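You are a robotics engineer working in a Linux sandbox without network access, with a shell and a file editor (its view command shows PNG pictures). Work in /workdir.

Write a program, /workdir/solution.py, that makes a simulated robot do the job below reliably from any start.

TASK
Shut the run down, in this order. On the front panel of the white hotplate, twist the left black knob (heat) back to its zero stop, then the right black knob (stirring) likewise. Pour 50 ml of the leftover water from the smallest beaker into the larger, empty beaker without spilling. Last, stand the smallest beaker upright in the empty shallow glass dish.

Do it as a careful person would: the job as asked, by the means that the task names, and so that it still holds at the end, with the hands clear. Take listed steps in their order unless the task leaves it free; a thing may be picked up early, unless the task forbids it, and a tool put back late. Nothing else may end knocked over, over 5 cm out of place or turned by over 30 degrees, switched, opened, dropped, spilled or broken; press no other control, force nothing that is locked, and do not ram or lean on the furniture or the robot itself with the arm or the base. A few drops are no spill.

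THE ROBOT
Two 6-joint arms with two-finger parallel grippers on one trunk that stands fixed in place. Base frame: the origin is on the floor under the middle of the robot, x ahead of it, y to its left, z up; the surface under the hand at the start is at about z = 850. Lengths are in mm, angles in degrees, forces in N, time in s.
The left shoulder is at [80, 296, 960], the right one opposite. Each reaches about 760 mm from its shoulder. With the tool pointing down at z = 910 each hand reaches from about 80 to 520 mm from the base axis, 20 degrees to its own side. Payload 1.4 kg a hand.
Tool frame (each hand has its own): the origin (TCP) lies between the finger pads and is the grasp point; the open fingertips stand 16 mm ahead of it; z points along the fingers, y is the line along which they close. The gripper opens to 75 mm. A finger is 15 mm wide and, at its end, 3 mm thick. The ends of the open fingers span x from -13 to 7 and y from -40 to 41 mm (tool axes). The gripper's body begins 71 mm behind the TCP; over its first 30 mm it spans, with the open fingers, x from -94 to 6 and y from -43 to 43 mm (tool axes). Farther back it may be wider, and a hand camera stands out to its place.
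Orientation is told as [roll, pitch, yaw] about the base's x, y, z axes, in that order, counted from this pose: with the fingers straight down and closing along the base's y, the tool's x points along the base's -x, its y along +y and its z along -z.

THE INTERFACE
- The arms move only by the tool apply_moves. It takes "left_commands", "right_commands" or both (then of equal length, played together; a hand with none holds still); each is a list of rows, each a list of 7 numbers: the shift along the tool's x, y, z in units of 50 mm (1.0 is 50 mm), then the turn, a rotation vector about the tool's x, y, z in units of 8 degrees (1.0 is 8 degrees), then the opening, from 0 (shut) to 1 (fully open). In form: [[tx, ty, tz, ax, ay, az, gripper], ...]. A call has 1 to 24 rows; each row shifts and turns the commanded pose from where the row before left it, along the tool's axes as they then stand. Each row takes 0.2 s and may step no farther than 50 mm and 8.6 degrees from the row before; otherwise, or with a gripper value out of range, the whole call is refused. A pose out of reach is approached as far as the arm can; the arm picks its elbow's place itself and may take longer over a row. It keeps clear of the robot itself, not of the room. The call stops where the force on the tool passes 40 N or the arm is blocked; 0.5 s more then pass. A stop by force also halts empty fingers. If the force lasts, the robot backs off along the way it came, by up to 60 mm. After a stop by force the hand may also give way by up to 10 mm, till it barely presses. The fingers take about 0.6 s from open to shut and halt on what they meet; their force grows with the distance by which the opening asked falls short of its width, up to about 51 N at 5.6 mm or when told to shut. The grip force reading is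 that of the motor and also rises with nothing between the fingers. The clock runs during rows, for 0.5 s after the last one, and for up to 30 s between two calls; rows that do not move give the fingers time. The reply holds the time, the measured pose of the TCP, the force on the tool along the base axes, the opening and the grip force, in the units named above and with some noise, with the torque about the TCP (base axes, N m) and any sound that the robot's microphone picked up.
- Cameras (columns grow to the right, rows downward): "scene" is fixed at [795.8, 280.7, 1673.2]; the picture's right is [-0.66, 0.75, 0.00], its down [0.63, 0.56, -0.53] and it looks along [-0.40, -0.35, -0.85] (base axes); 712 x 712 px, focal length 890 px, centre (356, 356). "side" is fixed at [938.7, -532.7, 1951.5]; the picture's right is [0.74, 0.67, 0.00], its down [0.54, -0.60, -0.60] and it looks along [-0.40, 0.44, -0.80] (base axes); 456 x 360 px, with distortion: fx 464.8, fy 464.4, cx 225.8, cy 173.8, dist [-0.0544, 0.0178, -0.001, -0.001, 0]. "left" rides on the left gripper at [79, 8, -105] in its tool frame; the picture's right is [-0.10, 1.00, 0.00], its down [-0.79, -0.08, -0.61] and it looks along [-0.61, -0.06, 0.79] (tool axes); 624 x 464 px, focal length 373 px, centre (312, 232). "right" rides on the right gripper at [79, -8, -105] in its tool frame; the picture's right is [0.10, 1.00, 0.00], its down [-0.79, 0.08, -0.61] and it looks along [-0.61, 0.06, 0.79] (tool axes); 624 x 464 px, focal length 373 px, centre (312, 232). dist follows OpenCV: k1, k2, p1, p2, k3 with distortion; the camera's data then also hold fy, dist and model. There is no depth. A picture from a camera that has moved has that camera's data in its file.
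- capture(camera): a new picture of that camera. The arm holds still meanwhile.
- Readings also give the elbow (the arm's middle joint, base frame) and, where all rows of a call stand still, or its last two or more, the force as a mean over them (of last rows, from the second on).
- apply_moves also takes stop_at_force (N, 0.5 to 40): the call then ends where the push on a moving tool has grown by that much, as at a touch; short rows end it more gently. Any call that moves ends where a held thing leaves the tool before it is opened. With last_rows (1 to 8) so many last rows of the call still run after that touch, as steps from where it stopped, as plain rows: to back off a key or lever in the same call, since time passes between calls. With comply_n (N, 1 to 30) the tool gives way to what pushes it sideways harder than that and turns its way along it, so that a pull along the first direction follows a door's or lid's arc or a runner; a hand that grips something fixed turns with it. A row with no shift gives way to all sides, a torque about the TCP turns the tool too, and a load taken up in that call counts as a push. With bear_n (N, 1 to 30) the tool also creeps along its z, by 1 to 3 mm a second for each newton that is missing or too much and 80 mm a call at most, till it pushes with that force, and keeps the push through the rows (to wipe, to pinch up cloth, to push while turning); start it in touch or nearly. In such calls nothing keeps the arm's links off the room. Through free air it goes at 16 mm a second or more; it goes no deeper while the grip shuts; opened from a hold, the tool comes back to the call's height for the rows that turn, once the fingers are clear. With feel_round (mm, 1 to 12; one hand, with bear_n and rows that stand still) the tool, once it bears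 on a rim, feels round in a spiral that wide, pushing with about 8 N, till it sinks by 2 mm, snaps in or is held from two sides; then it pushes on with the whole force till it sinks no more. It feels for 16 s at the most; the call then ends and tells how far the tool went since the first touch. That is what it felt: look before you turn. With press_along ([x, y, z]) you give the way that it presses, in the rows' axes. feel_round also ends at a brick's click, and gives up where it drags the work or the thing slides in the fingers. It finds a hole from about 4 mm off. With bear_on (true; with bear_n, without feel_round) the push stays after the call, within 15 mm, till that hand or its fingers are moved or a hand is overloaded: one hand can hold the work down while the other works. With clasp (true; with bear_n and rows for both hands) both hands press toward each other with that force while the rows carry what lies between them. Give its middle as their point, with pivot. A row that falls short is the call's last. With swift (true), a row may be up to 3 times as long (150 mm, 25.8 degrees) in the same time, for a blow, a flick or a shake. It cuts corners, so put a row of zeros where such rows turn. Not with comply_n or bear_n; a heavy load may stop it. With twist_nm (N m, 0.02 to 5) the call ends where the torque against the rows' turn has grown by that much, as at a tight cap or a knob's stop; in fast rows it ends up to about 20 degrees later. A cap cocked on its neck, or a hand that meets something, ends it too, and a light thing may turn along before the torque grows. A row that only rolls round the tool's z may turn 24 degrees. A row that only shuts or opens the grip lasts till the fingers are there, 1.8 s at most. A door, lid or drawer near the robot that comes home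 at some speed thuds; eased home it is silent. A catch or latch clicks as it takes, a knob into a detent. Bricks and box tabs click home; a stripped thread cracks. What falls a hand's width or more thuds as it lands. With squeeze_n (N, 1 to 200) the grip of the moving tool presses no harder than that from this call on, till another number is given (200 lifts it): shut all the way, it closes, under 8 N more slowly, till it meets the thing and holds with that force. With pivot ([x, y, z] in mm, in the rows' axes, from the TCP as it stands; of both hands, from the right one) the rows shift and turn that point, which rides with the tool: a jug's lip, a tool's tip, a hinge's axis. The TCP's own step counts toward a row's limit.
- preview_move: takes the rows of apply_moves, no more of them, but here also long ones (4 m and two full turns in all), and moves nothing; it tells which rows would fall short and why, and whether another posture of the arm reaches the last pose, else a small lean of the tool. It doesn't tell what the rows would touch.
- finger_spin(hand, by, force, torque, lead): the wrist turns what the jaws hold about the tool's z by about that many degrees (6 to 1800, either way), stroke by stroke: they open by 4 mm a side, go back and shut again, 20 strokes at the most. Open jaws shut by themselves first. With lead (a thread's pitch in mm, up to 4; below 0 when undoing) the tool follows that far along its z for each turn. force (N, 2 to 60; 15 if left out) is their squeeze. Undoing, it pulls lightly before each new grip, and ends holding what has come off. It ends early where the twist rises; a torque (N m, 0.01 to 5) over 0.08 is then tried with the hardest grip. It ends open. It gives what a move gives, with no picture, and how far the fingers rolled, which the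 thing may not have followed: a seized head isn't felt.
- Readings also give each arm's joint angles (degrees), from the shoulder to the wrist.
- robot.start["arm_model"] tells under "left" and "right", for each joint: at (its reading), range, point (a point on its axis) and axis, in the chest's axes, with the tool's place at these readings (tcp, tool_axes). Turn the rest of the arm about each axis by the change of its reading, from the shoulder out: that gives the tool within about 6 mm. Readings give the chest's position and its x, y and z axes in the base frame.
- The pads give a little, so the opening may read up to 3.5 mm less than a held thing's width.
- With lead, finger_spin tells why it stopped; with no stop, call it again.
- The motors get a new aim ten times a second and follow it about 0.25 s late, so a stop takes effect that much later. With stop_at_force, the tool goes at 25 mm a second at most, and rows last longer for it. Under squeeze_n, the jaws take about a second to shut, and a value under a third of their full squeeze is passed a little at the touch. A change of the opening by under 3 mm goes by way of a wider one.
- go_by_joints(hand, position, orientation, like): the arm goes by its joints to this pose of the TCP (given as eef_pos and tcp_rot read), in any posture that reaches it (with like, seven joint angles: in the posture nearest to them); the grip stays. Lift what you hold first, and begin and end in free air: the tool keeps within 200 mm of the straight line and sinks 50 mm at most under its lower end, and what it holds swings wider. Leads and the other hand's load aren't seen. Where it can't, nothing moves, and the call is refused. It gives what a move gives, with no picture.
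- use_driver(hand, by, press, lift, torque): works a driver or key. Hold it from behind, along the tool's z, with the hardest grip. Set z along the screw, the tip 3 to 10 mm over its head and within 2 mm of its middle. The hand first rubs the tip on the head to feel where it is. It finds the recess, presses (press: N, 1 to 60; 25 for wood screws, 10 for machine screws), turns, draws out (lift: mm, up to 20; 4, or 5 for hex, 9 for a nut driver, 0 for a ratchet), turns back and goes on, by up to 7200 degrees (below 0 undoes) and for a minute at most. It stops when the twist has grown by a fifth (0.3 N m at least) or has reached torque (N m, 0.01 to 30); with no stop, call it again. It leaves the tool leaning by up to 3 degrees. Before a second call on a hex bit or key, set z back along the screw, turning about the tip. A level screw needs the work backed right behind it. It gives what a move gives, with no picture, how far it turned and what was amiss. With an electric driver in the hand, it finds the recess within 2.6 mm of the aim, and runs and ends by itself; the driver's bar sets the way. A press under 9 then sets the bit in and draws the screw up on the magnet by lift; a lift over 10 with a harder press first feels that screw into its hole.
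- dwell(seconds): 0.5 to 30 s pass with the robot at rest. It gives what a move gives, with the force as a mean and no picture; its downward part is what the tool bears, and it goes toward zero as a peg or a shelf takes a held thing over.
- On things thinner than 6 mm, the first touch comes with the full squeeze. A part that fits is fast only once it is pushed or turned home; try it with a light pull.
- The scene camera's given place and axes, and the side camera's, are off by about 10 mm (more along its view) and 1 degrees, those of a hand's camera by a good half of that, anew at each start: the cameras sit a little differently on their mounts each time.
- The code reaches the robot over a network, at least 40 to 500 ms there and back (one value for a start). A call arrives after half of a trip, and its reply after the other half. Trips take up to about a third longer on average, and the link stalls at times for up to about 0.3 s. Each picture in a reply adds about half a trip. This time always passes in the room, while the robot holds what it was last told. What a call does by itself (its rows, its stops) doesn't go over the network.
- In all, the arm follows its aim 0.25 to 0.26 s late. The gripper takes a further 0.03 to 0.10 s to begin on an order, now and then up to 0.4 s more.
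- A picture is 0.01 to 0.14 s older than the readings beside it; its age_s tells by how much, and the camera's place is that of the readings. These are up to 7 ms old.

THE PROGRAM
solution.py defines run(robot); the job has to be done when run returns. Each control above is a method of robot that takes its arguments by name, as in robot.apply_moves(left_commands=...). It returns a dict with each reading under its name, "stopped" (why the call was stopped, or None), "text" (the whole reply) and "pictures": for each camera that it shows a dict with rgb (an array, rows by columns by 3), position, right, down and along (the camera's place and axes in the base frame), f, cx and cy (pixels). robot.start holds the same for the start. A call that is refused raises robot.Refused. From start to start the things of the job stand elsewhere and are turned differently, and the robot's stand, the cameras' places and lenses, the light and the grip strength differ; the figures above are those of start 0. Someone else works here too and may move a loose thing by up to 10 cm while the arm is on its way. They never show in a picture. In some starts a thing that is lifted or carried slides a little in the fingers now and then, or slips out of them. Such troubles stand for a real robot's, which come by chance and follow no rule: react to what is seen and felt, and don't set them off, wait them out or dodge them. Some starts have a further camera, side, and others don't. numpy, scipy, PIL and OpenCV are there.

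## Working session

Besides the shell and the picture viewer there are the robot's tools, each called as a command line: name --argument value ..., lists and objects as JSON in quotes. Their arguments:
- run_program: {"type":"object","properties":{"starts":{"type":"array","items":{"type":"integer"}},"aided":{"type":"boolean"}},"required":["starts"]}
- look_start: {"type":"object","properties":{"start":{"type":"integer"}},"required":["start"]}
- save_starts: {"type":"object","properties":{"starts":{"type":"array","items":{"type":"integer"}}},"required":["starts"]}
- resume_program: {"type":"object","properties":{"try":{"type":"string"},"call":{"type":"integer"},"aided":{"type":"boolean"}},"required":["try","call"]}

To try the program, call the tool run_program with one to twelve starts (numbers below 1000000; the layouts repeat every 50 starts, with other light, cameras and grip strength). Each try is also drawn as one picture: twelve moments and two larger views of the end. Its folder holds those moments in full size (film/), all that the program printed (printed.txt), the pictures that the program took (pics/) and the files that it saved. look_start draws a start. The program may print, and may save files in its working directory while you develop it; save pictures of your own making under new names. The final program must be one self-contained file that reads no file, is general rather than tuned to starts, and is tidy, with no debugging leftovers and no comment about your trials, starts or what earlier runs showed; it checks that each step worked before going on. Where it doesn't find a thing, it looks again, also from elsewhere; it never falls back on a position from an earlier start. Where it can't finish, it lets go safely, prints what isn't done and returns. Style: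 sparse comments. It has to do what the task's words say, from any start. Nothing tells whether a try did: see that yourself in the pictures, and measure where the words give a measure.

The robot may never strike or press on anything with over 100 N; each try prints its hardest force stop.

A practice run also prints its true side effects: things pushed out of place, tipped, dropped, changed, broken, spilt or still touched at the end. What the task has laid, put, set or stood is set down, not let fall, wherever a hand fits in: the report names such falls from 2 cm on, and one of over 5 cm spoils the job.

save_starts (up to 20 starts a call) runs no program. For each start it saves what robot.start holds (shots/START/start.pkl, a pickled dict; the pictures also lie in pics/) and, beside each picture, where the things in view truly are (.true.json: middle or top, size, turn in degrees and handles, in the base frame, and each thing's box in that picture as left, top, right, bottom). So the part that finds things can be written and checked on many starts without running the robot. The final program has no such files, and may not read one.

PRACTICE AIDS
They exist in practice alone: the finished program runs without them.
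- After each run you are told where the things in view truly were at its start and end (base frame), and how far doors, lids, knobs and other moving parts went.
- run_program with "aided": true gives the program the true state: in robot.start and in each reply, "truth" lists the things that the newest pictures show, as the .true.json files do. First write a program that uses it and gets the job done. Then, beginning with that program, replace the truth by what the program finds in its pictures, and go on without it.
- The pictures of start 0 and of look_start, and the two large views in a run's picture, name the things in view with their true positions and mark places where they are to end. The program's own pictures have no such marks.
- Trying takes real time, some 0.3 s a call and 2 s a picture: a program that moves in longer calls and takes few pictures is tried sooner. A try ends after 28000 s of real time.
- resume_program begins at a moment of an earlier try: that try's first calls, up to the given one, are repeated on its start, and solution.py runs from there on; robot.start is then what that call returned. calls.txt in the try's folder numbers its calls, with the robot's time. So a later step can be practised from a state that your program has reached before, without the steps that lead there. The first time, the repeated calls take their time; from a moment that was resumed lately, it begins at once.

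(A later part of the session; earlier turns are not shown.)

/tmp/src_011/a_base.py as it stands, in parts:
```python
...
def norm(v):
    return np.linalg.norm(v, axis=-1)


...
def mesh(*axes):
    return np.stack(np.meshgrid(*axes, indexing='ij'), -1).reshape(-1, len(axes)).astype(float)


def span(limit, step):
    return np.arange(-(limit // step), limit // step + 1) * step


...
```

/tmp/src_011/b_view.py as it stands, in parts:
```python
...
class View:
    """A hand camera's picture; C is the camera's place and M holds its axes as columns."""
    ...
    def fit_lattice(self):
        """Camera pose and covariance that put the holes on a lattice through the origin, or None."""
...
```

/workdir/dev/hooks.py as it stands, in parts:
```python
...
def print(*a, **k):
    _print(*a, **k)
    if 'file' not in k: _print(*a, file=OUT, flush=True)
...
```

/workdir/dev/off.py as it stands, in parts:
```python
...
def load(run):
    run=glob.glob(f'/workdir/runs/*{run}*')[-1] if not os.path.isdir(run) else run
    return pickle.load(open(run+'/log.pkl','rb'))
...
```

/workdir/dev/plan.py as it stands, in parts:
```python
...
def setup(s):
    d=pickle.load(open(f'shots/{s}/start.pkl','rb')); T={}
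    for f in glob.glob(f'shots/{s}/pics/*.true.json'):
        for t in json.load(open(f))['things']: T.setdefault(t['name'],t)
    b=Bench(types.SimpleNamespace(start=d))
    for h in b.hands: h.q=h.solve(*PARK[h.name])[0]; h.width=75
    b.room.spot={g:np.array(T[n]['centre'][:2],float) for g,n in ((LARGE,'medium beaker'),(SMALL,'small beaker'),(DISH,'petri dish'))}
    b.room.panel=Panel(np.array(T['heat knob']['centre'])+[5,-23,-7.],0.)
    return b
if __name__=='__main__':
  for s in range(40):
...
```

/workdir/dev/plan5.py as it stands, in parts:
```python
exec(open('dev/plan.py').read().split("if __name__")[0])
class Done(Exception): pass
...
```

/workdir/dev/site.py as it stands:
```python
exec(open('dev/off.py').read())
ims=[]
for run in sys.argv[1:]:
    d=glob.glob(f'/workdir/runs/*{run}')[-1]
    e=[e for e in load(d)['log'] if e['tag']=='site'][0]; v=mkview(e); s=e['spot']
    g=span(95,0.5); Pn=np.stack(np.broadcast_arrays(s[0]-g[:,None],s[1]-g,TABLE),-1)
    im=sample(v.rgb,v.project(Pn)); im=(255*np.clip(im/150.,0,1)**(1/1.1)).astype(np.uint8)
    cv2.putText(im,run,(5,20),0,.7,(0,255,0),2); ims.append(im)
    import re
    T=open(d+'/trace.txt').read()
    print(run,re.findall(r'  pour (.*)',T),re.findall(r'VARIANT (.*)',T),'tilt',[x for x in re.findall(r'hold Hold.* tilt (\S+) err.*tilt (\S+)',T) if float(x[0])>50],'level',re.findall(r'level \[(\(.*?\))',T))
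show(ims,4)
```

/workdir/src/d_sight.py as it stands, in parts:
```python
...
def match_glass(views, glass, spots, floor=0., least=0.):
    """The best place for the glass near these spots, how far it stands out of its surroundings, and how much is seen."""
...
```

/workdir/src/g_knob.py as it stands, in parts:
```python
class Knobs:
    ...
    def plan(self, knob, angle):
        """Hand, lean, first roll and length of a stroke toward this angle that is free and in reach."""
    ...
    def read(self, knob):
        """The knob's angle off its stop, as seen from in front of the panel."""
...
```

run_program --starts '[168,181,180,178,161,174,186,189]' --aided true

```text
start 168: the program ran to its end; ended at 135 s after 69 calls; force stops 0; side effects: none; picture: runs/015_start168/film.png
truly, at the start (base frame, mm): heat knob middle [664.0, 188.0, 922.0], turned to 90.0 degrees (shut 0.0, open 280.0); stirring speed knob middle [664.0, 142.0, 922.0], turned to 90.0 degrees (shut 0.0, open 280.0); small beaker middle [570.0, 131.0, 886.0], turned 37.0 degrees; medium beaker middle [472.0, -91.0, 898.0], turned -1.0 degrees; petri dish middle [420.0, 50.0, 857.0], turned 142.0 degrees; red crocodile clip middle [621.0, -471.0, 855.0], turned 0.0 degrees; purge tube connector middle [732.0, 165.0, 1019.0], turned -90.0 degrees; hotplate stirrer middle [758.0, 165.0, 1051.0], turned -90.0 degrees; paper strip middle [798.0, -318.0, 850.0], its own corners [[768.0, -46.0, 850.0], [769.0, -590.0, 850.0], [827.0, -590.0, 850.0], [826.0, -46.0, 850.0]], 100% lying open; purge tube middle [765.0, 212.0, 1036.0]; cell stand middle [800.0, 168.0, 953.0], turned -90.0 degrees; glass cell middle [811.0, 158.0, 988.0], turned -90.0 degrees; cell cap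 middle [798.0, 165.0, 1024.0], turned -90.0 degrees
truly, at the end (base frame, mm): heat knob middle [664.0, 188.0, 922.0], turned to 90.0 degrees (shut 0.0, open 280.0); stirring speed knob middle [664.0, 142.0, 922.0], turned to 90.0 degrees (shut 0.0, open 280.0); small beaker middle [417.0, 55.0, 890.0], turned 18.0 degrees; medium beaker middle [472.0, -91.0, 898.0], turned -1.0 degrees; petri dish middle [420.0, 50.0, 857.0], turned 142.0 degrees; red crocodile clip middle [621.0, -471.0, 855.0], turned 0.0 degrees; purge tube connector middle [732.0, 165.0, 1019.0], turned -90.0 degrees
truly, parts that move: heat knob turns from 0 (shut) to 280 (open) degrees: 90 at the start, 90 to 90 on the way, 90 at the end; stirring speed knob turns from 0 (shut) to 280 (open) degrees: 90 at the start, 90 to 90 on the way, 90 at the end; boss head clamp slides from -40 (shut) to 60 (open) mm: -20 at the start, -20 to -20 on the way, -20 at the end; clamp thumb screw turns from 0 (shut) to 180 (open) degrees: 0 at the start, 0 to 0 on the way, 0 at the end
water 67.75 10.75

start 181: the program ran to its end; ended at 151 s after 70 calls; force stops 0; side effects: none; picture: runs/015_start181/film.png
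truly, at the start (base frame, mm): heat knob middle [664.0, 188.0, 922.0], turned to 90.0 degrees (shut 0.0, open 280.0); stirring speed knob middle [664.0, 142.0, 922.0], turned to 90.0 degrees (shut 0.0, open 280.0); small beaker middle [462.0, 0.0, 886.0], turned 90.0 degrees; medium beaker middle [556.0, -139.0, 898.0], turned -72.0 degrees; petri dish middle [466.0, 126.0, 857.0], turned 94.0 degrees; red crocodile clip middle [621.0, -471.0, 855.0], turned 0.0 degrees; purge tube connector middle [732.0, 165.0, 1019.0], turned -90.0 degrees; hotplate stirrer middle [758.0, 165.0, 1051.0], turned -90.0 degrees; paper strip middle [798.0, -318.0, 850.0], its own corners [[768.0, -46.0, 850.0], [769.0, -590.0, 850.0], [827.0, -590.0, 850.0], [826.0, -46.0, 850.0]], 100% lying open; purge tube middle [765.0, 212.0, 1036.0]; cell stand middle [800.0, 168.0, 953.0], turned -90.0 degrees; vent tube connector middle [798.0, 202.0, 1004.0], turned -90.0 degrees; vent tube middle [802.0, 248.0, 1028.0]; glass cell middle [811.0, 158.0, 988.0], turned -90.0 degrees; cell cap middle [798.0, 165.0, 1024.0], turned -90.0 degrees
truly, at the end (base frame, mm): heat knob middle [664.0, 188.0, 922.0], turned to 90.0 degrees (shut 0.0, open 280.0); stirring speed knob middle [664.0, 142.0, 922.0], turned to 90.0 degrees (shut 0.0, open 280.0); small beaker middle [469.0, 126.0, 890.0], turned 100.0 degrees; medium beaker middle [556.0, -139.0, 898.0], turned -72.0 degrees; petri dish middle [468.0, 128.0, 857.0], turned 94.0 degrees; red crocodile clip middle [621.0, -471.0, 855.0], turned 0.0 degrees; purge tube connector middle [732.0, 165.0, 1019.0], turned -90.0 degrees; purge tube middle [765.0, 212.0, 1036.0]
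truly, parts that move: heat knob turns from 0 (shut) to 280 (open) degrees: 90 at the start, 90 to 90 on the way, 90 at the end; stirring speed knob turns from 0 (shut) to 280 (open) degrees: 90 at the start, 90 to 90 on the way, 90 at the end; boss head clamp slides from -40 (shut) to 60 (open) mm: -20 at the start, -20 to -20 on the way, -20 at the end; clamp thumb screw turns from 0 (shut) to 180 (open) degrees: 0 at the start, 0 to 0 on the way, 0 at the end
water 66.75 12.5

start 180: the program ran to its end; ended at 153 s after 68 calls; force stops 0; side effects: none; picture: runs/015_start180/film.png
truly, at the start (base frame, mm): heat knob middle [664.0, 138.0, 922.0], turned to 90.0 degrees (shut 0.0, open 280.0); stirring speed knob middle [664.0, 92.0, 922.0], turned to 90.0 degrees (shut 0.0, open 280.0); small beaker middle [481.0, -50.0, 886.0], turned 86.0 degrees; medium beaker middle [512.0, -187.0, 898.0], turned -11.0 degrees; petri dish middle [578.0, 89.0, 857.0], turned -175.0 degrees; red crocodile clip middle [621.0, -521.0, 855.0], turned 0.0 degrees; purge tube connector middle [732.0, 115.0, 1019.0], turned -90.0 degrees; hotplate stirrer middle [758.0, 115.0, 1051.0], turned -90.0 degrees; paper strip middle [798.0, -368.0, 850.0], its own corners [[768.0, -96.0, 850.0], [769.0, -640.0, 850.0], [827.0, -640.0, 850.0], [826.0, -96.0, 850.0]], 100% lying open; purge tube middle [765.0, 162.0, 1036.0]; cell stand middle [800.0, 118.0, 953.0], turned -90.0 degrees; glass cell middle [811.0, 108.0, 988.0], turned -90.0 degrees; vent tube middle [802.0, 198.0, 1028.0]; cell cap middle [798.0, 115.0, 1024.0], turned -90.0 degrees
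truly, at the end (base frame, mm): heat knob middle [664.0, 138.0, 922.0], turned to 90.0 degrees (shut 0.0, open 280.0); stirring speed knob middle [664.0, 92.0, 922.0], turned to 90.0 degrees (shut 0.0, open 280.0); small beaker middle [578.0, 87.0, 890.0], turned 91.0 degrees; medium beaker middle [512.0, -187.0, 898.0], turned -11.0 degrees; petri dish middle [578.0, 89.0, 857.0], turned -175.0 degrees; purge tube connector middle [732.0, 115.0, 1019.0], turned -90.0 degrees; purge tube middle [765.0, 162.0, 1036.0]
truly, parts that move: heat knob turns from 0 (shut) to 280 (open) degrees: 90 at the start, 90 to 90 on the way, 90 at the end; stirring speed knob turns from 0 (shut) to 280 (open) degrees: 90 at the start, 90 to 90 on the way, 90 at the end; boss head clamp slides from -40 (shut) to 60 (open) mm: -20 at the start, -20 to -20 on the way, -20 at the end; clamp thumb screw turns from 0 (shut) to 180 (open) degrees: 0 at the start, 0 to 0 on the way, 0 at the end
water 67.0 13.499999999999998

start 178: the program ran to its end; ended at 135 s after 69 calls; force stops 0; side effects: none; picture: runs/015_start178/film.png
truly, at the start (base frame, mm): heat knob middle [664.0, 138.0, 922.0], turned to 90.0 degrees (shut 0.0, open 280.0); stirring speed knob middle [664.0, 92.0, 922.0], turned to 90.0 degrees (shut 0.0, open 280.0); small beaker middle [573.0, 80.0, 886.0], turned 39.0 degrees; medium beaker middle [513.0, -280.0, 898.0], turned 77.0 degrees; petri dish middle [461.0, -33.0, 857.0], turned 30.0 degrees; red crocodile clip middle [621.0, -521.0, 855.0], turned 0.0 degrees; purge tube connector middle [732.0, 115.0, 1019.0], turned -90.0 degrees; hotplate stirrer middle [758.0, 115.0, 1051.0], turned -90.0 degrees; purge tube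 middle [765.0, 162.0, 1036.0]; cell stand middle [800.0, 118.0, 953.0], turned -90.0 degrees; vent tube middle [802.0, 198.0, 1028.0]; glass cell middle [811.0, 108.0, 988.0], turned -90.0 degrees; cell cap middle [798.0, 115.0, 1024.0], turned -90.0 degrees
truly, at the end (base frame, mm): heat knob middle [664.0, 138.0, 922.0], turned to 90.0 degrees (shut 0.0, open 280.0); stirring speed knob middle [664.0, 92.0, 922.0], turned to 90.0 degrees (shut 0.0, open 280.0); small beaker middle [458.0, -34.0, 890.0], turned 61.0 degrees; medium beaker middle [513.0, -280.0, 898.0], turned 77.0 degrees; petri dish middle [461.0, -33.0, 857.0], turned 30.0 degrees; red crocodile clip middle [621.0, -521.0, 855.0], turned 0.0 degrees; purge tube connector middle [732.0, 115.0, 1019.0], turned -90.0 degrees
truly, parts that move: heat knob turns from 0 (shut) to 280 (open) degrees: 90 at the start, 90 to 90 on the way, 90 at the end; stirring speed knob turns from 0 (shut) to 280 (open) degrees: 90 at the start, 90 to 90 on the way, 90 at the end; boss head clamp slides from -40 (shut) to 60 (open) mm: -20 at the start, -20 to -20 on the way, -20 at the end; clamp thumb screw turns from 0 (shut) to 180 (open) degrees: 0 at the start, 0 to 0 on the way, 0 at the end
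water 68.25 16.5

start 161: the program ran to its end; ended at 138 s after 67 calls; force stops 0; side effects: none; picture: runs/015_start161/film.png
truly, at the start (base frame, mm): heat knob middle [664.0, 138.0, 922.0], turned to 90.0 degrees (shut 0.0, open 280.0); stirring speed knob middle [664.0, 92.0, 922.0], turned to 90.0 degrees (shut 0.0, open 280.0); small beaker middle [527.0, 32.0, 886.0], turned 8.0 degrees; medium beaker middle [536.0, -228.0, 898.0], turned 105.0 degrees; petri dish middle [477.0, -80.0, 857.0], turned -85.0 degrees; red crocodile clip middle [621.0, -521.0, 855.0], turned 0.0 degrees; purge tube connector middle [732.0, 115.0, 1019.0], turned -90.0 degrees; hotplate stirrer middle [758.0, 115.0, 1051.0], turned -90.0 degrees; paper strip middle [798.0, -368.0, 850.0], its own corners [[768.0, -96.0, 850.0], [769.0, -640.0, 850.0], [827.0, -640.0, 850.0], [826.0, -96.0, 850.0]], 100% lying open; purge tube middle [765.0, 162.0, 1036.0]; cell stand middle [800.0, 118.0, 953.0], turned -90.0 degrees; vent tube connector middle [798.0, 152.0, 1004.0], turned -90.0 degrees; glass cell middle [811.0, 108.0, 988.0], turned -90.0 degrees; vent tube middle [802.0, 198.0, 1028.0]; cell cap middle [798.0, 115.0, 1024.0], turned -90.0 degrees
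truly, at the end (base frame, mm): heat knob middle [664.0, 138.0, 922.0], turned to 90.0 degrees (shut 0.0, open 280.0); stirring speed knob middle [664.0, 92.0, 922.0], turned to 90.0 degrees (shut 0.0, open 280.0); small beaker middle [473.0, -81.0, 890.0], turned 41.0 degrees; medium beaker middle [536.0, -228.0, 898.0], turned 105.0 degrees; petri dish middle [477.0, -80.0, 857.0], turned -85.0 degrees; purge tube connector middle [732.0, 115.0, 1019.0], turned -90.0 degrees; purge tube middle [765.0, 162.0, 1036.0]
truly, parts that move: heat knob turns from 0 (shut) to 280 (open) degrees: 90 at the start, 90 to 90 on the way, 90 at the end; stirring speed knob turns from 0 (shut) to 280 (open) degrees: 90 at the start, 90 to 90 on the way, 90 at the end; clamp thumb screw turns from 0 (shut) to 180 (open) degrees: 0 at the start, 0 to 0 on the way, 0 at the end; boss head clamp slides from -40 (shut) to 60 (open) mm: -20 at the start, -20 to -20 on the way, -20 at the end
water 67.5 19.25

start 174: the program ran to its end; ended at 160 s after 68 calls; force stops 0; side effects: none; picture: runs/015_start174/film.png
truly, at the start (base frame, mm): heat knob middle [714.0, 188.0, 922.0], turned to 90.0 degrees (shut 0.0, open 280.0); stirring speed knob middle [714.0, 142.0, 922.0], turned to 90.0 degrees (shut 0.0, open 280.0); small beaker middle [594.0, -46.0, 886.0], turned -63.0 degrees; medium beaker middle [584.0, -215.0, 898.0], turned 34.0 degrees; petri dish middle [579.0, 93.0, 857.0], turned -121.0 degrees; red crocodile clip middle [671.0, -471.0, 855.0], turned 0.0 degrees; purge tube connector middle [782.0, 165.0, 1019.0], turned -90.0 degrees; hotplate stirrer middle [808.0, 165.0, 1051.0], turned -90.0 degrees
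truly, at the end (base frame, mm): heat knob middle [714.0, 188.0, 922.0], turned to 90.0 degrees (shut 0.0, open 280.0); stirring speed knob middle [714.0, 142.0, 922.0], turned to 90.0 degrees (shut 0.0, open 280.0); small beaker middle [583.0, 93.0, 890.0], turned -51.0 degrees; medium beaker middle [584.0, -215.0, 898.0], turned 34.0 degrees; petri dish middle [580.0, 94.0, 857.0], turned -121.0 degrees; red crocodile clip middle [671.0, -471.0, 855.0], turned 0.0 degrees
truly, parts that move: heat knob turns from 0 (shut) to 280 (open) degrees: 90 at the start, 90 to 90 on the way, 90 at the end; stirring speed knob turns from 0 (shut) to 280 (open) degrees: 90 at the start, 90 to 90 on the way, 90 at the end; clamp thumb screw turns from 0 (shut) to 180 (open) degrees: 0 at the start, 0 to 0 on the way, 0 at the end; boss head clamp slides from -40 (shut) to 60 (open) mm: -20 at the start, -20 to -20 on the way, -20 at the end
water 67.5 19.25

start 186: the program ran to its end; ended at 169 s after 81 calls; force stops 0; side effects: beaker was pushed out of place; picture: runs/015_start186/film.png
truly, at the start (base frame, mm): heat knob middle [664.0, 138.0, 922.0], turned to 90.0 degrees (shut 0.0, open 280.0); stirring speed knob middle [664.0, 92.0, 922.0], turned to 90.0 degrees (shut 0.0, open 280.0); small beaker middle [579.0, 67.0, 886.0], turned -117.0 degrees; medium beaker middle [486.0, -186.0, 898.0], turned -124.0 degrees; petri dish middle [460.0, 54.0, 857.0], turned -14.0 degrees; red crocodile clip middle [621.0, -521.0, 855.0], turned 0.0 degrees; purge tube connector middle [732.0, 115.0, 1019.0], turned -90.0 degrees; hotplate stirrer middle [758.0, 115.0, 1051.0], turned -90.0 degrees; paper strip middle [798.0, -368.0, 850.0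], its own corners [[768.0, -96.0, 850.0], [769.0, -640.0, 850.0], [827.0, -640.0, 850.0], [826.0, -96.0, 850.0]], 100% lying open; purge tube middle [765.0, 162.0, 1036.0]; cell stand middle [800.0, 118.0, 953.0], turned -90.0 degrees; glass cell middle [811.0, 108.0, 988.0], turned -90.0 degrees; cell cap middle [798.0, 115.0, 1024.0], turned -90.0 degrees
truly, at the end (base frame, mm): heat knob middle [664.0, 138.0, 922.0], turned to 90.0 degrees (shut 0.0, open 280.0); stirring speed knob middle [664.0, 92.0, 922.0], turned to 90.0 degrees (shut 0.0, open 280.0); small beaker middle [456.0, 51.0, 890.0], turned -106.0 degrees; medium beaker middle [426.0, -256.0, 898.0], turned -83.0 degrees; petri dish middle [460.0, 54.0, 857.0], turned -14.0 degrees; purge tube connector middle [732.0, 115.0, 1019.0], turned -90.0 degrees; red crocodile clip middle [621.0, -521.0, 855.0], turned 0.0 degrees; purge tube middle [765.0, 162.0, 1036.0]
truly, parts that move: heat knob turns from 0 (shut) to 280 (open) degrees: 90 at the start, 90 to 90 on the way, 90 at the end; stirring speed knob turns from 0 (shut) to 280 (open) degrees: 90 at the start, 90 to 90 on the way, 90 at the end; clamp thumb screw turns from 0 (shut) to 180 (open) degrees: 0 at the start, 0 to 0 on the way, 0 at the end; boss head clamp slides from -40 (shut) to 60 (open) mm: -20 at the start, -20 to -20 on the way, -20 at the end
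Starting the step over: the larger beaker does not show where it was.
water 67.75 18.0

start 189: the program ran to its end; ended at 136 s after 70 calls; force stops 0; side effects: none; picture: runs/015_start189/film.png
truly, at the start (base frame, mm): heat knob middle [664.0, 188.0, 922.0], turned to 90.0 degrees (shut 0.0, open 280.0); stirring speed knob middle [664.0, 142.0, 922.0], turned to 90.0 degrees (shut 0.0, open 280.0); small beaker middle [503.0, -122.0, 886.0], turned 131.0 degrees; medium beaker middle [594.0, -216.0, 898.0], turned -4.0 degrees; petri dish middle [448.0, 42.0, 857.0], turned 56.0 degrees; red crocodile clip middle [621.0, -471.0, 855.0], turned 0.0 degrees; purge tube connector middle [732.0, 165.0, 1019.0], turned -90.0 degrees; hotplate stirrer middle [758.0, 165.0, 1051.0], turned -90.0 degrees; paper strip middle [798.0, -318.0, 850.0], its own corners [[768.0, -46.0, 850.0], [769.0, -590.0, 850.0], [827.0, -590.0, 850.0], [826.0, -46.0, 850.0]], 100% lying open; purge tube middle [765.0, 212.0, 1036.0]; cell stand middle [800.0, 168.0, 953.0], turned -90.0 degrees; vent tube middle [802.0, 248.0, 1028.0]; glass cell middle [811.0, 158.0, 988.0], turned -90.0 degrees; cell cap middle [798.0, 165.0, 1024.0], turned -90.0 degrees
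truly, at the end (base frame, mm): heat knob middle [664.0, 188.0, 922.0], turned to 90.0 degrees (shut 0.0, open 280.0); stirring speed knob middle [664.0, 142.0, 922.0], turned to 90.0 degrees (shut 0.0, open 280.0); small beaker middle [447.0, 40.0, 890.0], turned 151.0 degrees; medium beaker middle [600.0, -217.0, 898.0], turned -3.0 degrees; petri dish middle [449.0, 43.0, 857.0], turned 56.0 degrees; red crocodile clip middle [621.0, -471.0, 855.0], turned 0.0 degrees; purge tube connector middle [732.0, 165.0, 1019.0], turned -90.0 degrees
truly, parts that move: heat knob turns from 0 (shut) to 280 (open) degrees: 90 at the start, 90 to 90 on the way, 90 at the end; stirring speed knob turns from 0 (shut) to 280 (open) degrees: 90 at the start, 90 to 90 on the way, 90 at the end
water 66.75 17.5
```

```bash
cd /workdir; python dev/site.py 015_start168 015_start181 015_start180 015_start178 015_start161 015_start174 015_start186 015_start189; grep -n -B12 -A8 'TRUTH MOVED medium' runs/015_start186/trace.txt | grep -v refit | cut -c1-190 | head -70;  grep -n -B6 -A3 'TRUTH MOVED medium' runs/015_start189/trace.txt | grep -v refit| cut -c1-190
```

```text
015_start168 ['left -23.51 55'] ['24 [-13, -2] spout off -1'] tilt [('61.35', '63'), ('73.16', '74')] level ['(67.8, 0.79)', '(31.0, 0.84)', '(10.8, 0.8)']
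015_start181 ['right 47.74 45'] ['24 [-13, -2] spout off 8'] tilt [('62.58', '62'), ('73.72', '74')] level ['(66.8, 0.77)', '(31.2, 0.7)', '(12.5, 0.71)']
015_start180 ['right 35.02 45'] ['24 [-13, -2] spout off 13'] tilt [('62.55', '63'), ('73.55', '74')] level ['(67.0, 0.87)', '(31.8, 0.78)', '(13.5, 0.74)']
015_start178 ['right 12.87 45'] ['24 [-13, -2] spout off -18'] tilt [('61.68', '61'), ('72.96', '72')] level ['(68.2, 0.76)', '(37.2, 0.85)', '(16.5, 0.77)']
015_start161 ['right 28.58 45'] ['24 [-13, -2] spout off -34'] tilt [('62.10', '62'), ('73.02', '73')] level ['(67.5, 0.77)', '(37.0, 0.74)', '(19.2, 0.54)']
015_start174 ['right 38.91 45'] ['24 [-13, -2] spout off -133'] tilt [('61.88', '62'), ('73.31', '73')] level ['(67.5, 0.77)', '(41.0, 0.82)', '(19.2, 0.72)']
015_start186 ['right 35.36 45', 'right 17.32 45'] ['24 [-13, -2] spout off 167'] tilt [('61.93', '61'), ('73.19', '73')] level ['(67.8, 0.87)', '(41.5, 0.88)', '(18.0, 0.81)']
015_start189 ['right 38.97 45'] ['24 [-13, -2] spout off 63'] tilt [('62.21', '62'), ('73.76', '74')] level ['(66.8, 0.86)', '(40.2, 0.71)', '(17.5, 0.72)']
13-[5] c16 t23 look right sure True score 189 jump [ 0.8 -0.7 -0.6] [-0.3  0.2  0.2] tcp [ 351.4 -100.8 1058.7]
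14-      c17 t25.8 right rows 10 p [ 319.7 -298.7 1065. ] qerr [-0.6  0.1 -0.1  0.  -0.5 -0.1] bias [ 0.1 -0.1  0.   0.   0.  -0. ] F [ 1.5 -0.3  2.1] w 75.2
15-      c18 t28.1 left rows 8 p [ 339.9   81.7 1058.8] qerr [ 0.2  0.7 -1.2  0.9  0.1  0. ] bias [ 0.   0.   0.1 -0.2 -0.   0. ] F [-1.8  3.3 -2.8] w 75.2
16-[6] c19 t28 look left sure True score 163 jump [-1.6 11.1 -0.8] [ 2.9  2.4 -1.3] tcp [ 335.   93. 1051.]
17-      c20 t30.5 left rows 6 p [ 332.5  209.1 1061.2] qerr [ 0.1 -0.6  0.8 -0.1  0.1  0.1] bias [ 0.1  0.3 -0.4  0.1  0.   0. ] F [ 0.2 -1.6  0. ] w 75.2
18-[7] c21 t30 look left sure True score 172 jump [-0.4 -0.9 -0.4] [-0.2  0.  -0.2] tcp [ 332.   207.6 1060.9]
19-  align small beaker [-0.5  1.5] 0.61 0.56
20-  survey larger beaker [ 478.5 -185. ] c 0.64 seen 3.07 err [-7.5  1. ] 
21-  survey small beaker [570.5  67.5] c 0.61 seen 3.64 err [-8.5  0.5] 
22-  survey dish [451.5  55. ] c 0.50 seen 3.75 err [-8.5  1. ] 
23-  taker 49.75 right Hold(41.0,[  3.   0. -40.])
24-  pick 121.82 right Hold(41.0,[  3.   0. -40.]) 30.74
25:  TRUTH MOVED medium beaker [486.0, -186.0, 898.0] [411.0, -189.0, 898.0] call 22
26-      c22 t45.5 right rows 15 p [497.1  24.3 951.9] qerr [ 0.   0.7 -0.6  0.1  0.3 -0. ] bias [-0.1 -0.1 -0.   0.  -0.2 -0.1] F [-2.9 -3.4 -0.2] w 75.2
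27-[8] c23 t46 look right sure True score 110 jump [ 2.2 -1.9  0. ] [-0.4  0.1 -0.2] tcp [499.5  22.1 951.3]
28-  track small beaker [573.5  70.5] c 0.60 seen 1.00 err [-5.5  3.5] TARGET
29-  track dish [453.  57.] c 0.40 seen 0.26 err [-7.  3.] 
30-      c24 t48.4 right rows 9 p [523.4  41.1 890.8] qerr [-0.1 -0.2  0.9 -1.3 -0.2  0. ] bias [-0.1  0.2 -0.3  0.1 -0.1 -0.1] F [-6.1 -4.8 -0.5] w 75.2
31-[9] c25 t48 look right sure True score 55 jump [ 0.9 -1.1 -0.5] [0.  0.  0.1] tcp [524.2  40.1 890.3]
32-  track small beaker [575.5  70.5] c 0.55 seen 1.00 err [-3.5  3.5] TARGET
33-  track dish [451.5  54.5] c 0.52 seen 0.44 err [-8.5  0.5] 
--
35-      c27 t52.1 right rows 2 p [571.8  69.3 889.1] qerr [-0.1  0.1 -0.2  0.   0.1  0. ] bias [-0.1  0.1  0.2 -0.4 -0.1 -0. ] F [0.9 0.7 1.1] w 75.2
36-[10] c28 t52 look right sure True score 41 jump [-0.9  1.5 -0.4] [-0.  0.  0.] tcp [570.9  70.8 888.6]
37-  track small beaker [574.5  69.5] c 0.58 seen 1.00 err [-4.5  2.5] TARGET
38-  TRUTH MOVED small beaker [579.0, 67.0, 886.0] [578.0, 70.0, 886.0] call 29
39-      c29 t55.0 right rows 6 p [571.4  71.  888. ] qerr [-0.1  0.  -0.5  0.5 -0.  -0.2] bias [-0.1  0.1  0.1 -0.4 -0.  -0. ] F [ 1.5 -0.1  1.9] w 51.6
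40-  closed 51.60
41-      c30 t57.2 right rows 8 p [572.3  72.5 926.8] qerr [-0.1 -0.3  0.2  0.3 -0.2 -0.2] bias [-0.1  0.1  0.1 -0.4 -0.  -0. ] F [-5.5 -5.  -5. ] w 51.6
42-[11] c31 t57 look right sure True score 68 jump [-0.1  0.1 -0.6] [-0.1  0.1 -0. ] tcp [572.2  72.5 925.9]
45-  hold Hold(41.0,[  1.9   0.  -37.7]) 0.52 centre [573.8  73.5 923.7] tilt 0.11 err [-6.2  2.5 -0.3] true tilt 0
46-  pour right 35.36 45
47:  TRUTH MOVED medium beaker [411.0, -189.0, 898.0] [426.0, -256.0, 898.0] call 32
48-      c33 t66.4 right rows 28 p [ 406.4 -312.3 1005. ] qerr [-0.2  0.1  0.2  0.  -0.3  0.1] bias [-0.1  0.   0.2 -0.2 -0.1 -0.1] F [-3.5  3.5 -3.3] w 51.6
49-[12] c35 t69 look right sure True score 104 jump [1.3 0.3 2.3] [ 0.2 -0.5  0.1] tcp [ 407.6 -311.7 1008.5]
52-  hold Hold(41.0,[  2.4   0.5 -37.7]) 0.45 centre [ 409.3 -310.  1006.4] tilt 0.90 err [-5.7  3.   0.4] true tilt 1
53-  track larger beaker [ 481.  -186.5] c -0.05 seen 0.69 err [55.  69.5] TARGET
54-  search larger beaker [ 454.  -199.5] c 0.32 seen 0.60 err [28.  56.5] 
55-Starting the step over: the larger beaker does not show where it was.
130-      c63 t122.0 right rows 3 p [440.6  40.  895.1] qerr [ 0.1 -0.  -0.  -0.1  0.1  0.2] bias [0.  0.4 0.1 0.4 0.  0. ] F [0.7 0.6 2.2] w 75.0
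131-      c64 t124.0 right rows 7 p [397.4   2.  907.9] qerr [-0.1 -0.7 -0.  -0.5  0.  -0. ] bias [0.  0.4 0.1 0.4 0.  0. ] F [ 1.1  1.8 -1.7] w 75.0
132-      c65 t125.9 right rows 7 p [379.2 -14.9 951.7] qerr [-0.1 -0.2 -0.  -0.7 -0.1 -0. ] bias [-0.   0.1  0.1  0.2  0.1  0. ] F [ 2.4  2.7 -2.7] w 75.0
133-[22] c66 t126 look right sure True score 111 jump [-0.8  1.2  0.3] [ 0.1 -0.   0.1] tcp [378.3 -13.5 952.2]
134-  track dish [442.5  41.5] c 0.42 seen 1.00 err [-6.5 -1.5] 
135-  track small beaker [439.5  40. ] c 0.47 seen 1.00 err [-7.5  0. ] TARGET
136:  TRUTH MOVED medium beaker [594.0, -216.0, 898.0] [600.0, -217.0, 898.0] call 67
137-      c67 t130.3 right rows 17 p [ 564.8 -265.9  963.3] qerr [-0.1  0.6 -1.5 13.5  0.1  0.2] bias [-0.  -0.   0.1 -0.1  0.   0. ] F [-1.  -0.1 -1.3] w 75.0
138-[23] c68 t130 look right sure True score 135 jump [-4.9 -1.3 -2.7] [ 0.5 -0.1 -0.2] tcp [ 560.2 -266.8  961.1]
139-      c69 t131.9 right rows 4 p [ 548.3 -267.9  984.3] qerr [ 0.   0.1  0.2  0.1 -0.1 -0.1] bias [-0.1  0.2 -0.5  2.5  0.1  0.1] F [ 1.2  0.  -2.3] w 75.0
```

View /workdir/dev/v.png

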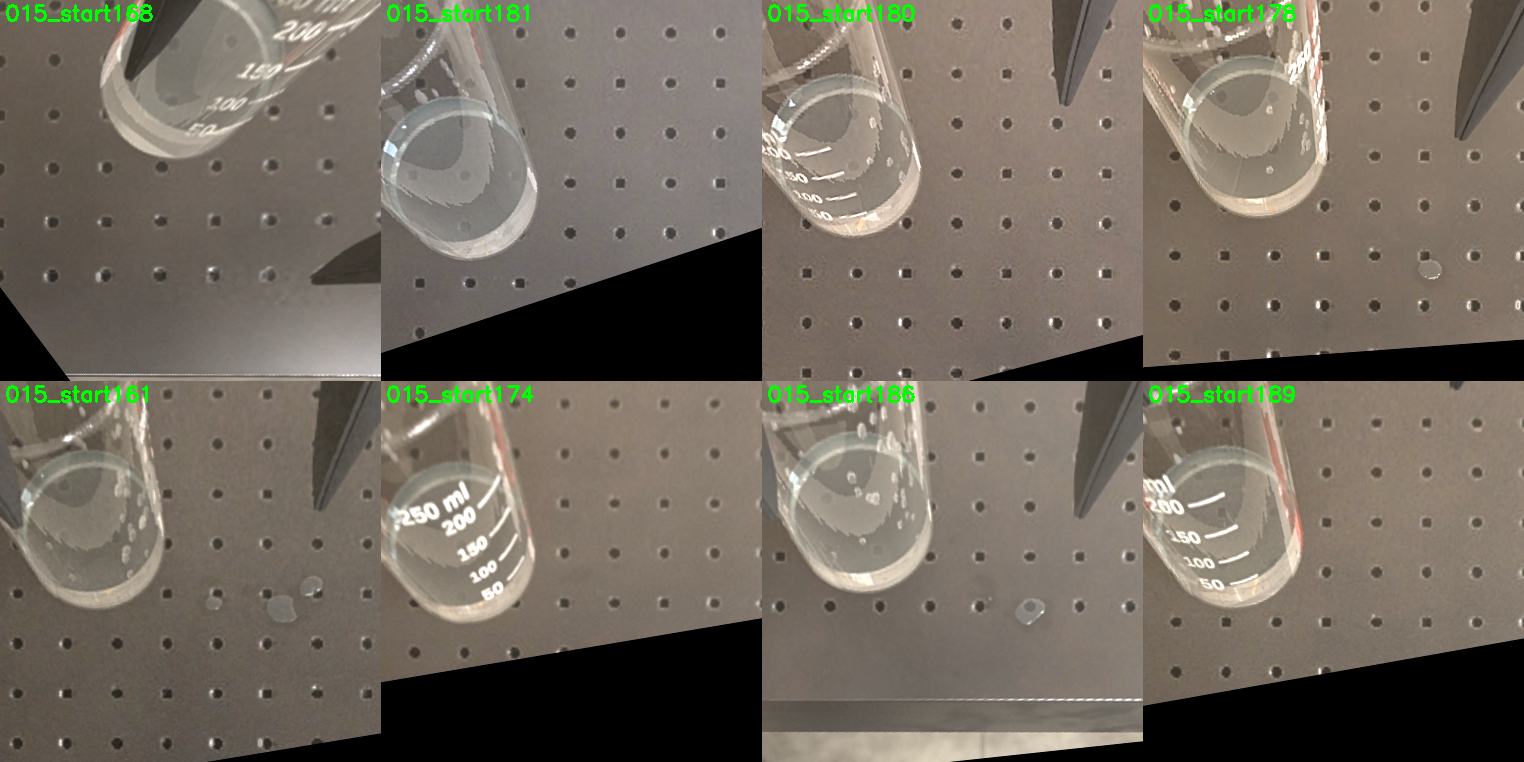

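```bash
cd /workdir && sed -n '/  pick/,$p' runs/011_start53/trace.txt | grep -v 'track' | cut -c1-180 | sed -n '8,28p'; echo; sed -n '/closed/,$p' runs/012_start53/trace.txt | grep -v 'track' | cut -c1-180 | head -12; sed -n '1,3p;72,78p' runs/012_start53/calls.txt | cut -c1-200; grep -l 'TRUTH MOVED \(med\|petri\)' runs/*/trace.txt; ls runs | wc -l
```

```text
      c68 t127.1 left rows 2 p [410.8 -35.8 902.8] qerr [ 0.1  0.1 -0.1 -0.  -0.  -0.1] bias [ 0.4  0.1 -0.2 -0.   0.5  0.1] F [-3.2  2.2  0. ] w 74.9
      c69 t130.0 left rows 6 p [412.  -35.6 903.5] qerr [ 0.1  0.1  0.2 -0.2 -0.3 -0.3] bias [ 0.4  0.2 -0.2 -0.   0.5  0.1] F [ 0.1 -1.8  2.6] w 53.6
  closed 53.60
      c70 t131.8 left rows 6 p [413.1 -34.8 935. ] qerr [ 0.1  0.2 -0.3  0.6 -0.2 -0.2] bias [ 0.4  0.2 -0.2 -0.   0.5  0.1] F [-1.3  1.9 -3.9] w 53.6
[23] c71 t132 look left sure True score 49 jump [-0.5  0.2 -0.8] [0.1 0.2 0.1] tcp [412.8 -34.6 933.8]
  refit Hold(29.9,[  5.1   0.  -53.5]) 0.43 Hold(30.9,[  4.6   0.  -53.5]) 0.44
  hold Hold(29.9,[  5.1   0.  -53.5]) 0.43 centre [416.6 -38.1 915.8] tilt 0.36 err [ 8.6 -4.1 -0.2] true tilt 0
  pour left -71.65 -65
  STOP left 72 stopped in row 10 (left hand): the held thing left the tool; the commanded pose is now the measured one [] [ 497.1  -78.7 1030. ] [-3.   1.7 -1.5]
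      c72 t135.8 left rows 10 p [ 497.1  -78.7 1030. ] qerr [0. 0. 0. 0. 0. 0.] bias [ 0.5  0.3 -0.3  0.2  0.4  0. ] F [-3.   1.7 -1.5] w 30.7
Starting the step over: the beaker slipped out of the fingers.
      c73 t137.4 left rows 3 p [ 497.1  -77.7 1028.8] qerr [ 0.1  0.  -0.2  0.   0.1  0. ] bias [ 0.5  0.3 -0.3  0.2  0.4  0. ] F [-0.7  0.4 -0.6] w 74.9
      c74 t138.7 right rows 3 p [ 320.7 -300.4 1067.1] qerr [-0.1 -0.1  0.4 -0.1 -0.2 -0.1] bias [ 0.1  0.2 -0.1 -0.1 -0.   0.1] F [ 0.1 -0.1 -0.1] w 74.6
      c75 t142.4 left rows 14 p [ 319.2  220.5 1067.2] qerr [-0.2  0.7 -0.2  0.3 -0.3  0.1] bias [ 0.5  0.3 -0.3  0.2  0.4  0. ] F [ 2.1 -3.3  3.4] w 74.9
      c76 t144.5 right rows 7 p [ 331.  -271.  1058.6] qerr [ 0.3 -0.6  0.3 -0.2  0.1 -0.2] bias [ 0.1  0.2 -0.1 -0.1 -0.   0.1] F [-1.8 -1.4 -3.6] w 74.6
[24] c77 t144 look right sure True score 191 jump [-0.2  0.3  0.1] [ 0.3 -0.2 -0.1] tcp [ 331.  -270.5 1059.2]
      c78 t147.2 right rows 8 p [ 350.3 -101.8 1060.4] qerr [ 0.4 -0.   0.2 -0.3  0.4  0.1] bias [ 0.2 -0.1  0.  -0.2  0.  -0. ] F [-2.  -2.8 -2.6] w 74.6
[25] c79 t147 look right sure True score 196 jump [ 0.3 -0.2 -0.4] [-0.4 -0.1 -0. ] tcp [ 350.7 -102.4 1059.9]
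      c80 t150.1 right rows 9 p [ 320.  -299.  1067.6] qerr [-0.7 -0.   0.6 -0.3 -0.9 -0.5] bias [ 0.4 -0.1  0.1 -0.3  0.2  0. ] F [1.  1.3 1.4] w 74.6
      c81 t152.4 left rows 8 p [ 338.    80.4 1058.4] qerr [-0.3  0.5 -1.   0.4 -0.2 -0.1] bias [ 0.4  0.5 -0.4  0.3  0.3  0. ] F [-1.8  2.9 -3.3] w 74.9
[26] c82 t152 look left sure True score 197 jump [1.5 1.  0.4] [-0.2 -0.3  0.4] tcp [ 339.9   81.9 1059.4]

  closed 51.20
      c72 t138.1 right rows 6 p [415.2 -34.  920.8] qerr [ 0.   0.  -0.1  0.5  0.2  0.1] bias [-0.1  0.1 -0.1 -0.2  0.  -0.1] F [-0.5 -0.9 -3.6] w 51.2
[23] c73 t138 look right sure True score 80 jump [-0.4  0.7 -0. ] [-0.2  0.2  0.1] tcp [414.6 -33.2 920.1]
  refit Hold(40.9,[ -2.2   0.5 -39.8]) 0.47 Hold(41.4,[ -2.2   0.5 -39.8]) 0.47
  hold Hold(40.9,[ -2.2   0.5 -39.8]) 0.47 centre [412.6 -34.1 915.8] tilt 0.14 err [ 7.6 -1.1 -0.2] true tilt 0
  pour right 32.81 45
      c74 t143.9 right rows 19 p [ 386.9 -332.2  999.5] qerr [ 0.1 -0.1  0.3 -0.3 -0.2  0.4] bias [-0.1  0.2 -0.2  0.   0.1 -0.1] F [-4.3  2.6 -3.6] w 52.5
[24] c76 t146 look right sure True score 90 jump [0.8 2.7 0.1] [ 0.4 -0.4  0.1] tcp [ 387.6 -329.2 1000.9]
  refit Hold(40.9,[ -4.2   0.  -39.8]) 0.07 Hold(35.9,[ -3.7   0.5 -39.8]) 0.08
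  hold Hold(40.9,[ -4.2   0.  -39.8]) 0.07 centre [ 384.2 -331.5  996.5] tilt 0.41 err [ 2.2 -7.5 21.5] true tilt 13
      c77 t148.6 right rows 6 p [ 443.6 -295.9  974.6] qerr [ 0.4  0.2 -0.3  0.2  0.6  0.1] bias [-0.   0.1 -0.1 -0.1  0.   0.1] F [-3.7  0.7 -3.3] w 52.5
[25] c79 t151 look right sure True score 84 jump [-0.2 -0.5  0.1] [-0.   0.  -0.2] tcp [ 443.6 -296.8  974.6]
1 1.9 s apply_moves
2 4.9 s apply_moves
3 6.5 s apply_moves
72 138.1 s apply_moves
73 138.2 s capture
74 143.9 s apply_moves
75 146.1 s dwell
76 146.2 s capture
77 148.6 s apply_moves
78 150.7 s dwell
runs/009_start100/trace.txt
runs/015_start186/trace.txt
runs/015_start189/trace.txt
38
```

```bash
cd /workdir && cat > dev/s1.py <<'EOF'
exec(open('dev/plan.py').read().split("if __name__")[0])
for s in range(40):
    d=pickle.load(open(f'shots/{s}/start.pkl','rb')); b=setup(s); pic=d['pictures']['scene']
    v=View(pic); t=time.time()
    fit=v.fit_lattice(); C0=v.C
    o=[]
    for corr in (0,1):
        if corr and fit: v.C,v.M=fit[:2]
        for g,spot in b.room.spot.items():
            f,c,seen=match_glass([v],g,spot+mesh(span(45,2.5),span(45,2.5)),least=0.6)
            far=f+mesh(span(120,2.5),span(120,2.5)); far=far[norm(far-f)>15]
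            c2=match_glass([v],g,far,least=0.6)[1] if corr else 0
            o.append('%4.0f%4.0f %.2f'%(*(f-spot),c)+('/%.2f'%c2 if corr else ''))
    print('%2d'%s,'dist' in pic,pic['rgb'].shape[1],int(pic['f']),C0.astype(int),'%3.0f'%v.lattice_score,'|'.join(o))
EOF
python dev/s1.py
```

```text
 0 False 712 890 [ 795  280 1673] 166    3 -11 0.42|   4 -10 0.53|   4 -10 0.68|  14 -12 0.42/0.26|  13 -12 0.54/0.16|  13 -13 0.69/0.14
 1 False 712 839 [ 887  322 1695] 161   -7   8 0.42|  -8   4 0.40| -10   0 0.52| -10 -10 0.43/0.20| -12 -12 0.42/0.27| -15 -11 0.56/0.17
 2 False 712 725 [ 502 -479 1676] 156  -10  -1 0.64| -10 -12 0.70| -14 -24 0.31| -12  12 0.69/0.34| -12  13 0.73/0.40| -14  12 0.37/0.22
 3 False 712 883 [ 873  -87 1691] 169   -4 -16 0.57|  -4 -15 0.63|  -1 -16 0.37| -12 -11 0.59/0.28| -13 -11 0.63/0.25| -10 -12 0.36/0.20
 4 False 712 789 [ 940   83 1627] 152   16  -6 0.50|  16  -3 0.27|  20  -2 0.44|  11 -14 0.48/0.19|  11 -11 0.24/0.24|  12 -10 0.43/0.26
 5 False 712 859 [ 757 -448 1671] 115   -2  14 0.74|  -2  11 0.75|  -2  10 0.41|  12  14 0.75/0.30|  12  13 0.75/0.44|  10   9 0.43/0.12
 6 False 712 818 [ 750 -557 1551]  41  -10   2 0.68| -12   2 0.66| -11   4 0.38| -14  13 0.67/0.34| -13  12 0.66/0.23| -10  12 0.40/0.18
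 7 False 712 768 [ 616 -634 1541]  39    8   4 0.71|   6   4 0.66|   4   4 0.34|  12  13 0.70/0.34|  12  13 0.69/0.32|  10   9 0.32/0.19
 8 False 712 812 [ 866 -541 1562]  62   -0   7 0.74|   2   4 0.68|   4   4 0.30| -13  14 0.75/0.53| -13  12 0.68/0.31|  -8  -6 0.19/0.25
 9 False 712 891 [ 882  321 1683] 165   -4  20 0.38|  -4  20 0.50|  -8  16 0.51| -13  13 0.41/0.24| -12  14 0.51/0.21| -12  14 0.56/0.20
10 False 712 877 [ 784 -596 1455]  20    6 -18 0.73|   4 -20 0.66|   2 -19 0.37|  12 -12 0.74/0.35|  12 -12 0.68/0.24|  13 -11 0.35/0.16
11 False 712 791 [ 728 -531 1564]  70   -0  10 0.67|  -4  17 0.59|  -3  11 0.51|  13  13 0.68/0.34|  14  12 0.64/0.34|  14  10 0.49/0.47
12 False 712 978 [ 838 -279 1695] 130   -2  20 0.71|  -4  24 0.68|  -3  22 0.49| -12  12 0.72/0.26| -12  13 0.68/0.25| -11  14 0.47/0.16
13 False 712 727 [ 799 -451 1631] 178   -8   9 0.69| -10  12 0.70| -14  13 0.27| -12  14 0.66/0.14| -12  14 0.71/0.27| -14  10 0.38/0.13
14 False 712 843 [ 555 -588 1643]  49   20  -8 0.69|  24 -12 0.75|  26 -16 0.38|  13 -12 0.69/0.33|  13 -13 0.75/0.31|  14 -10 0.36/0.20Traceback (most recent call last):
  File "/workdir/dev/s1.py", line 14, in <module>
    print('%2d'%s,'dist' in pic,pic['rgb'].shape[1],int(pic['f']),C0.astype(int),'%3.0f'%v.lattice_score,'|'.join(o))
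                                                                                         ^^^^^^^^^^^^^^^
AttributeError: 'View' object has no attribute 'lattice_score'
```

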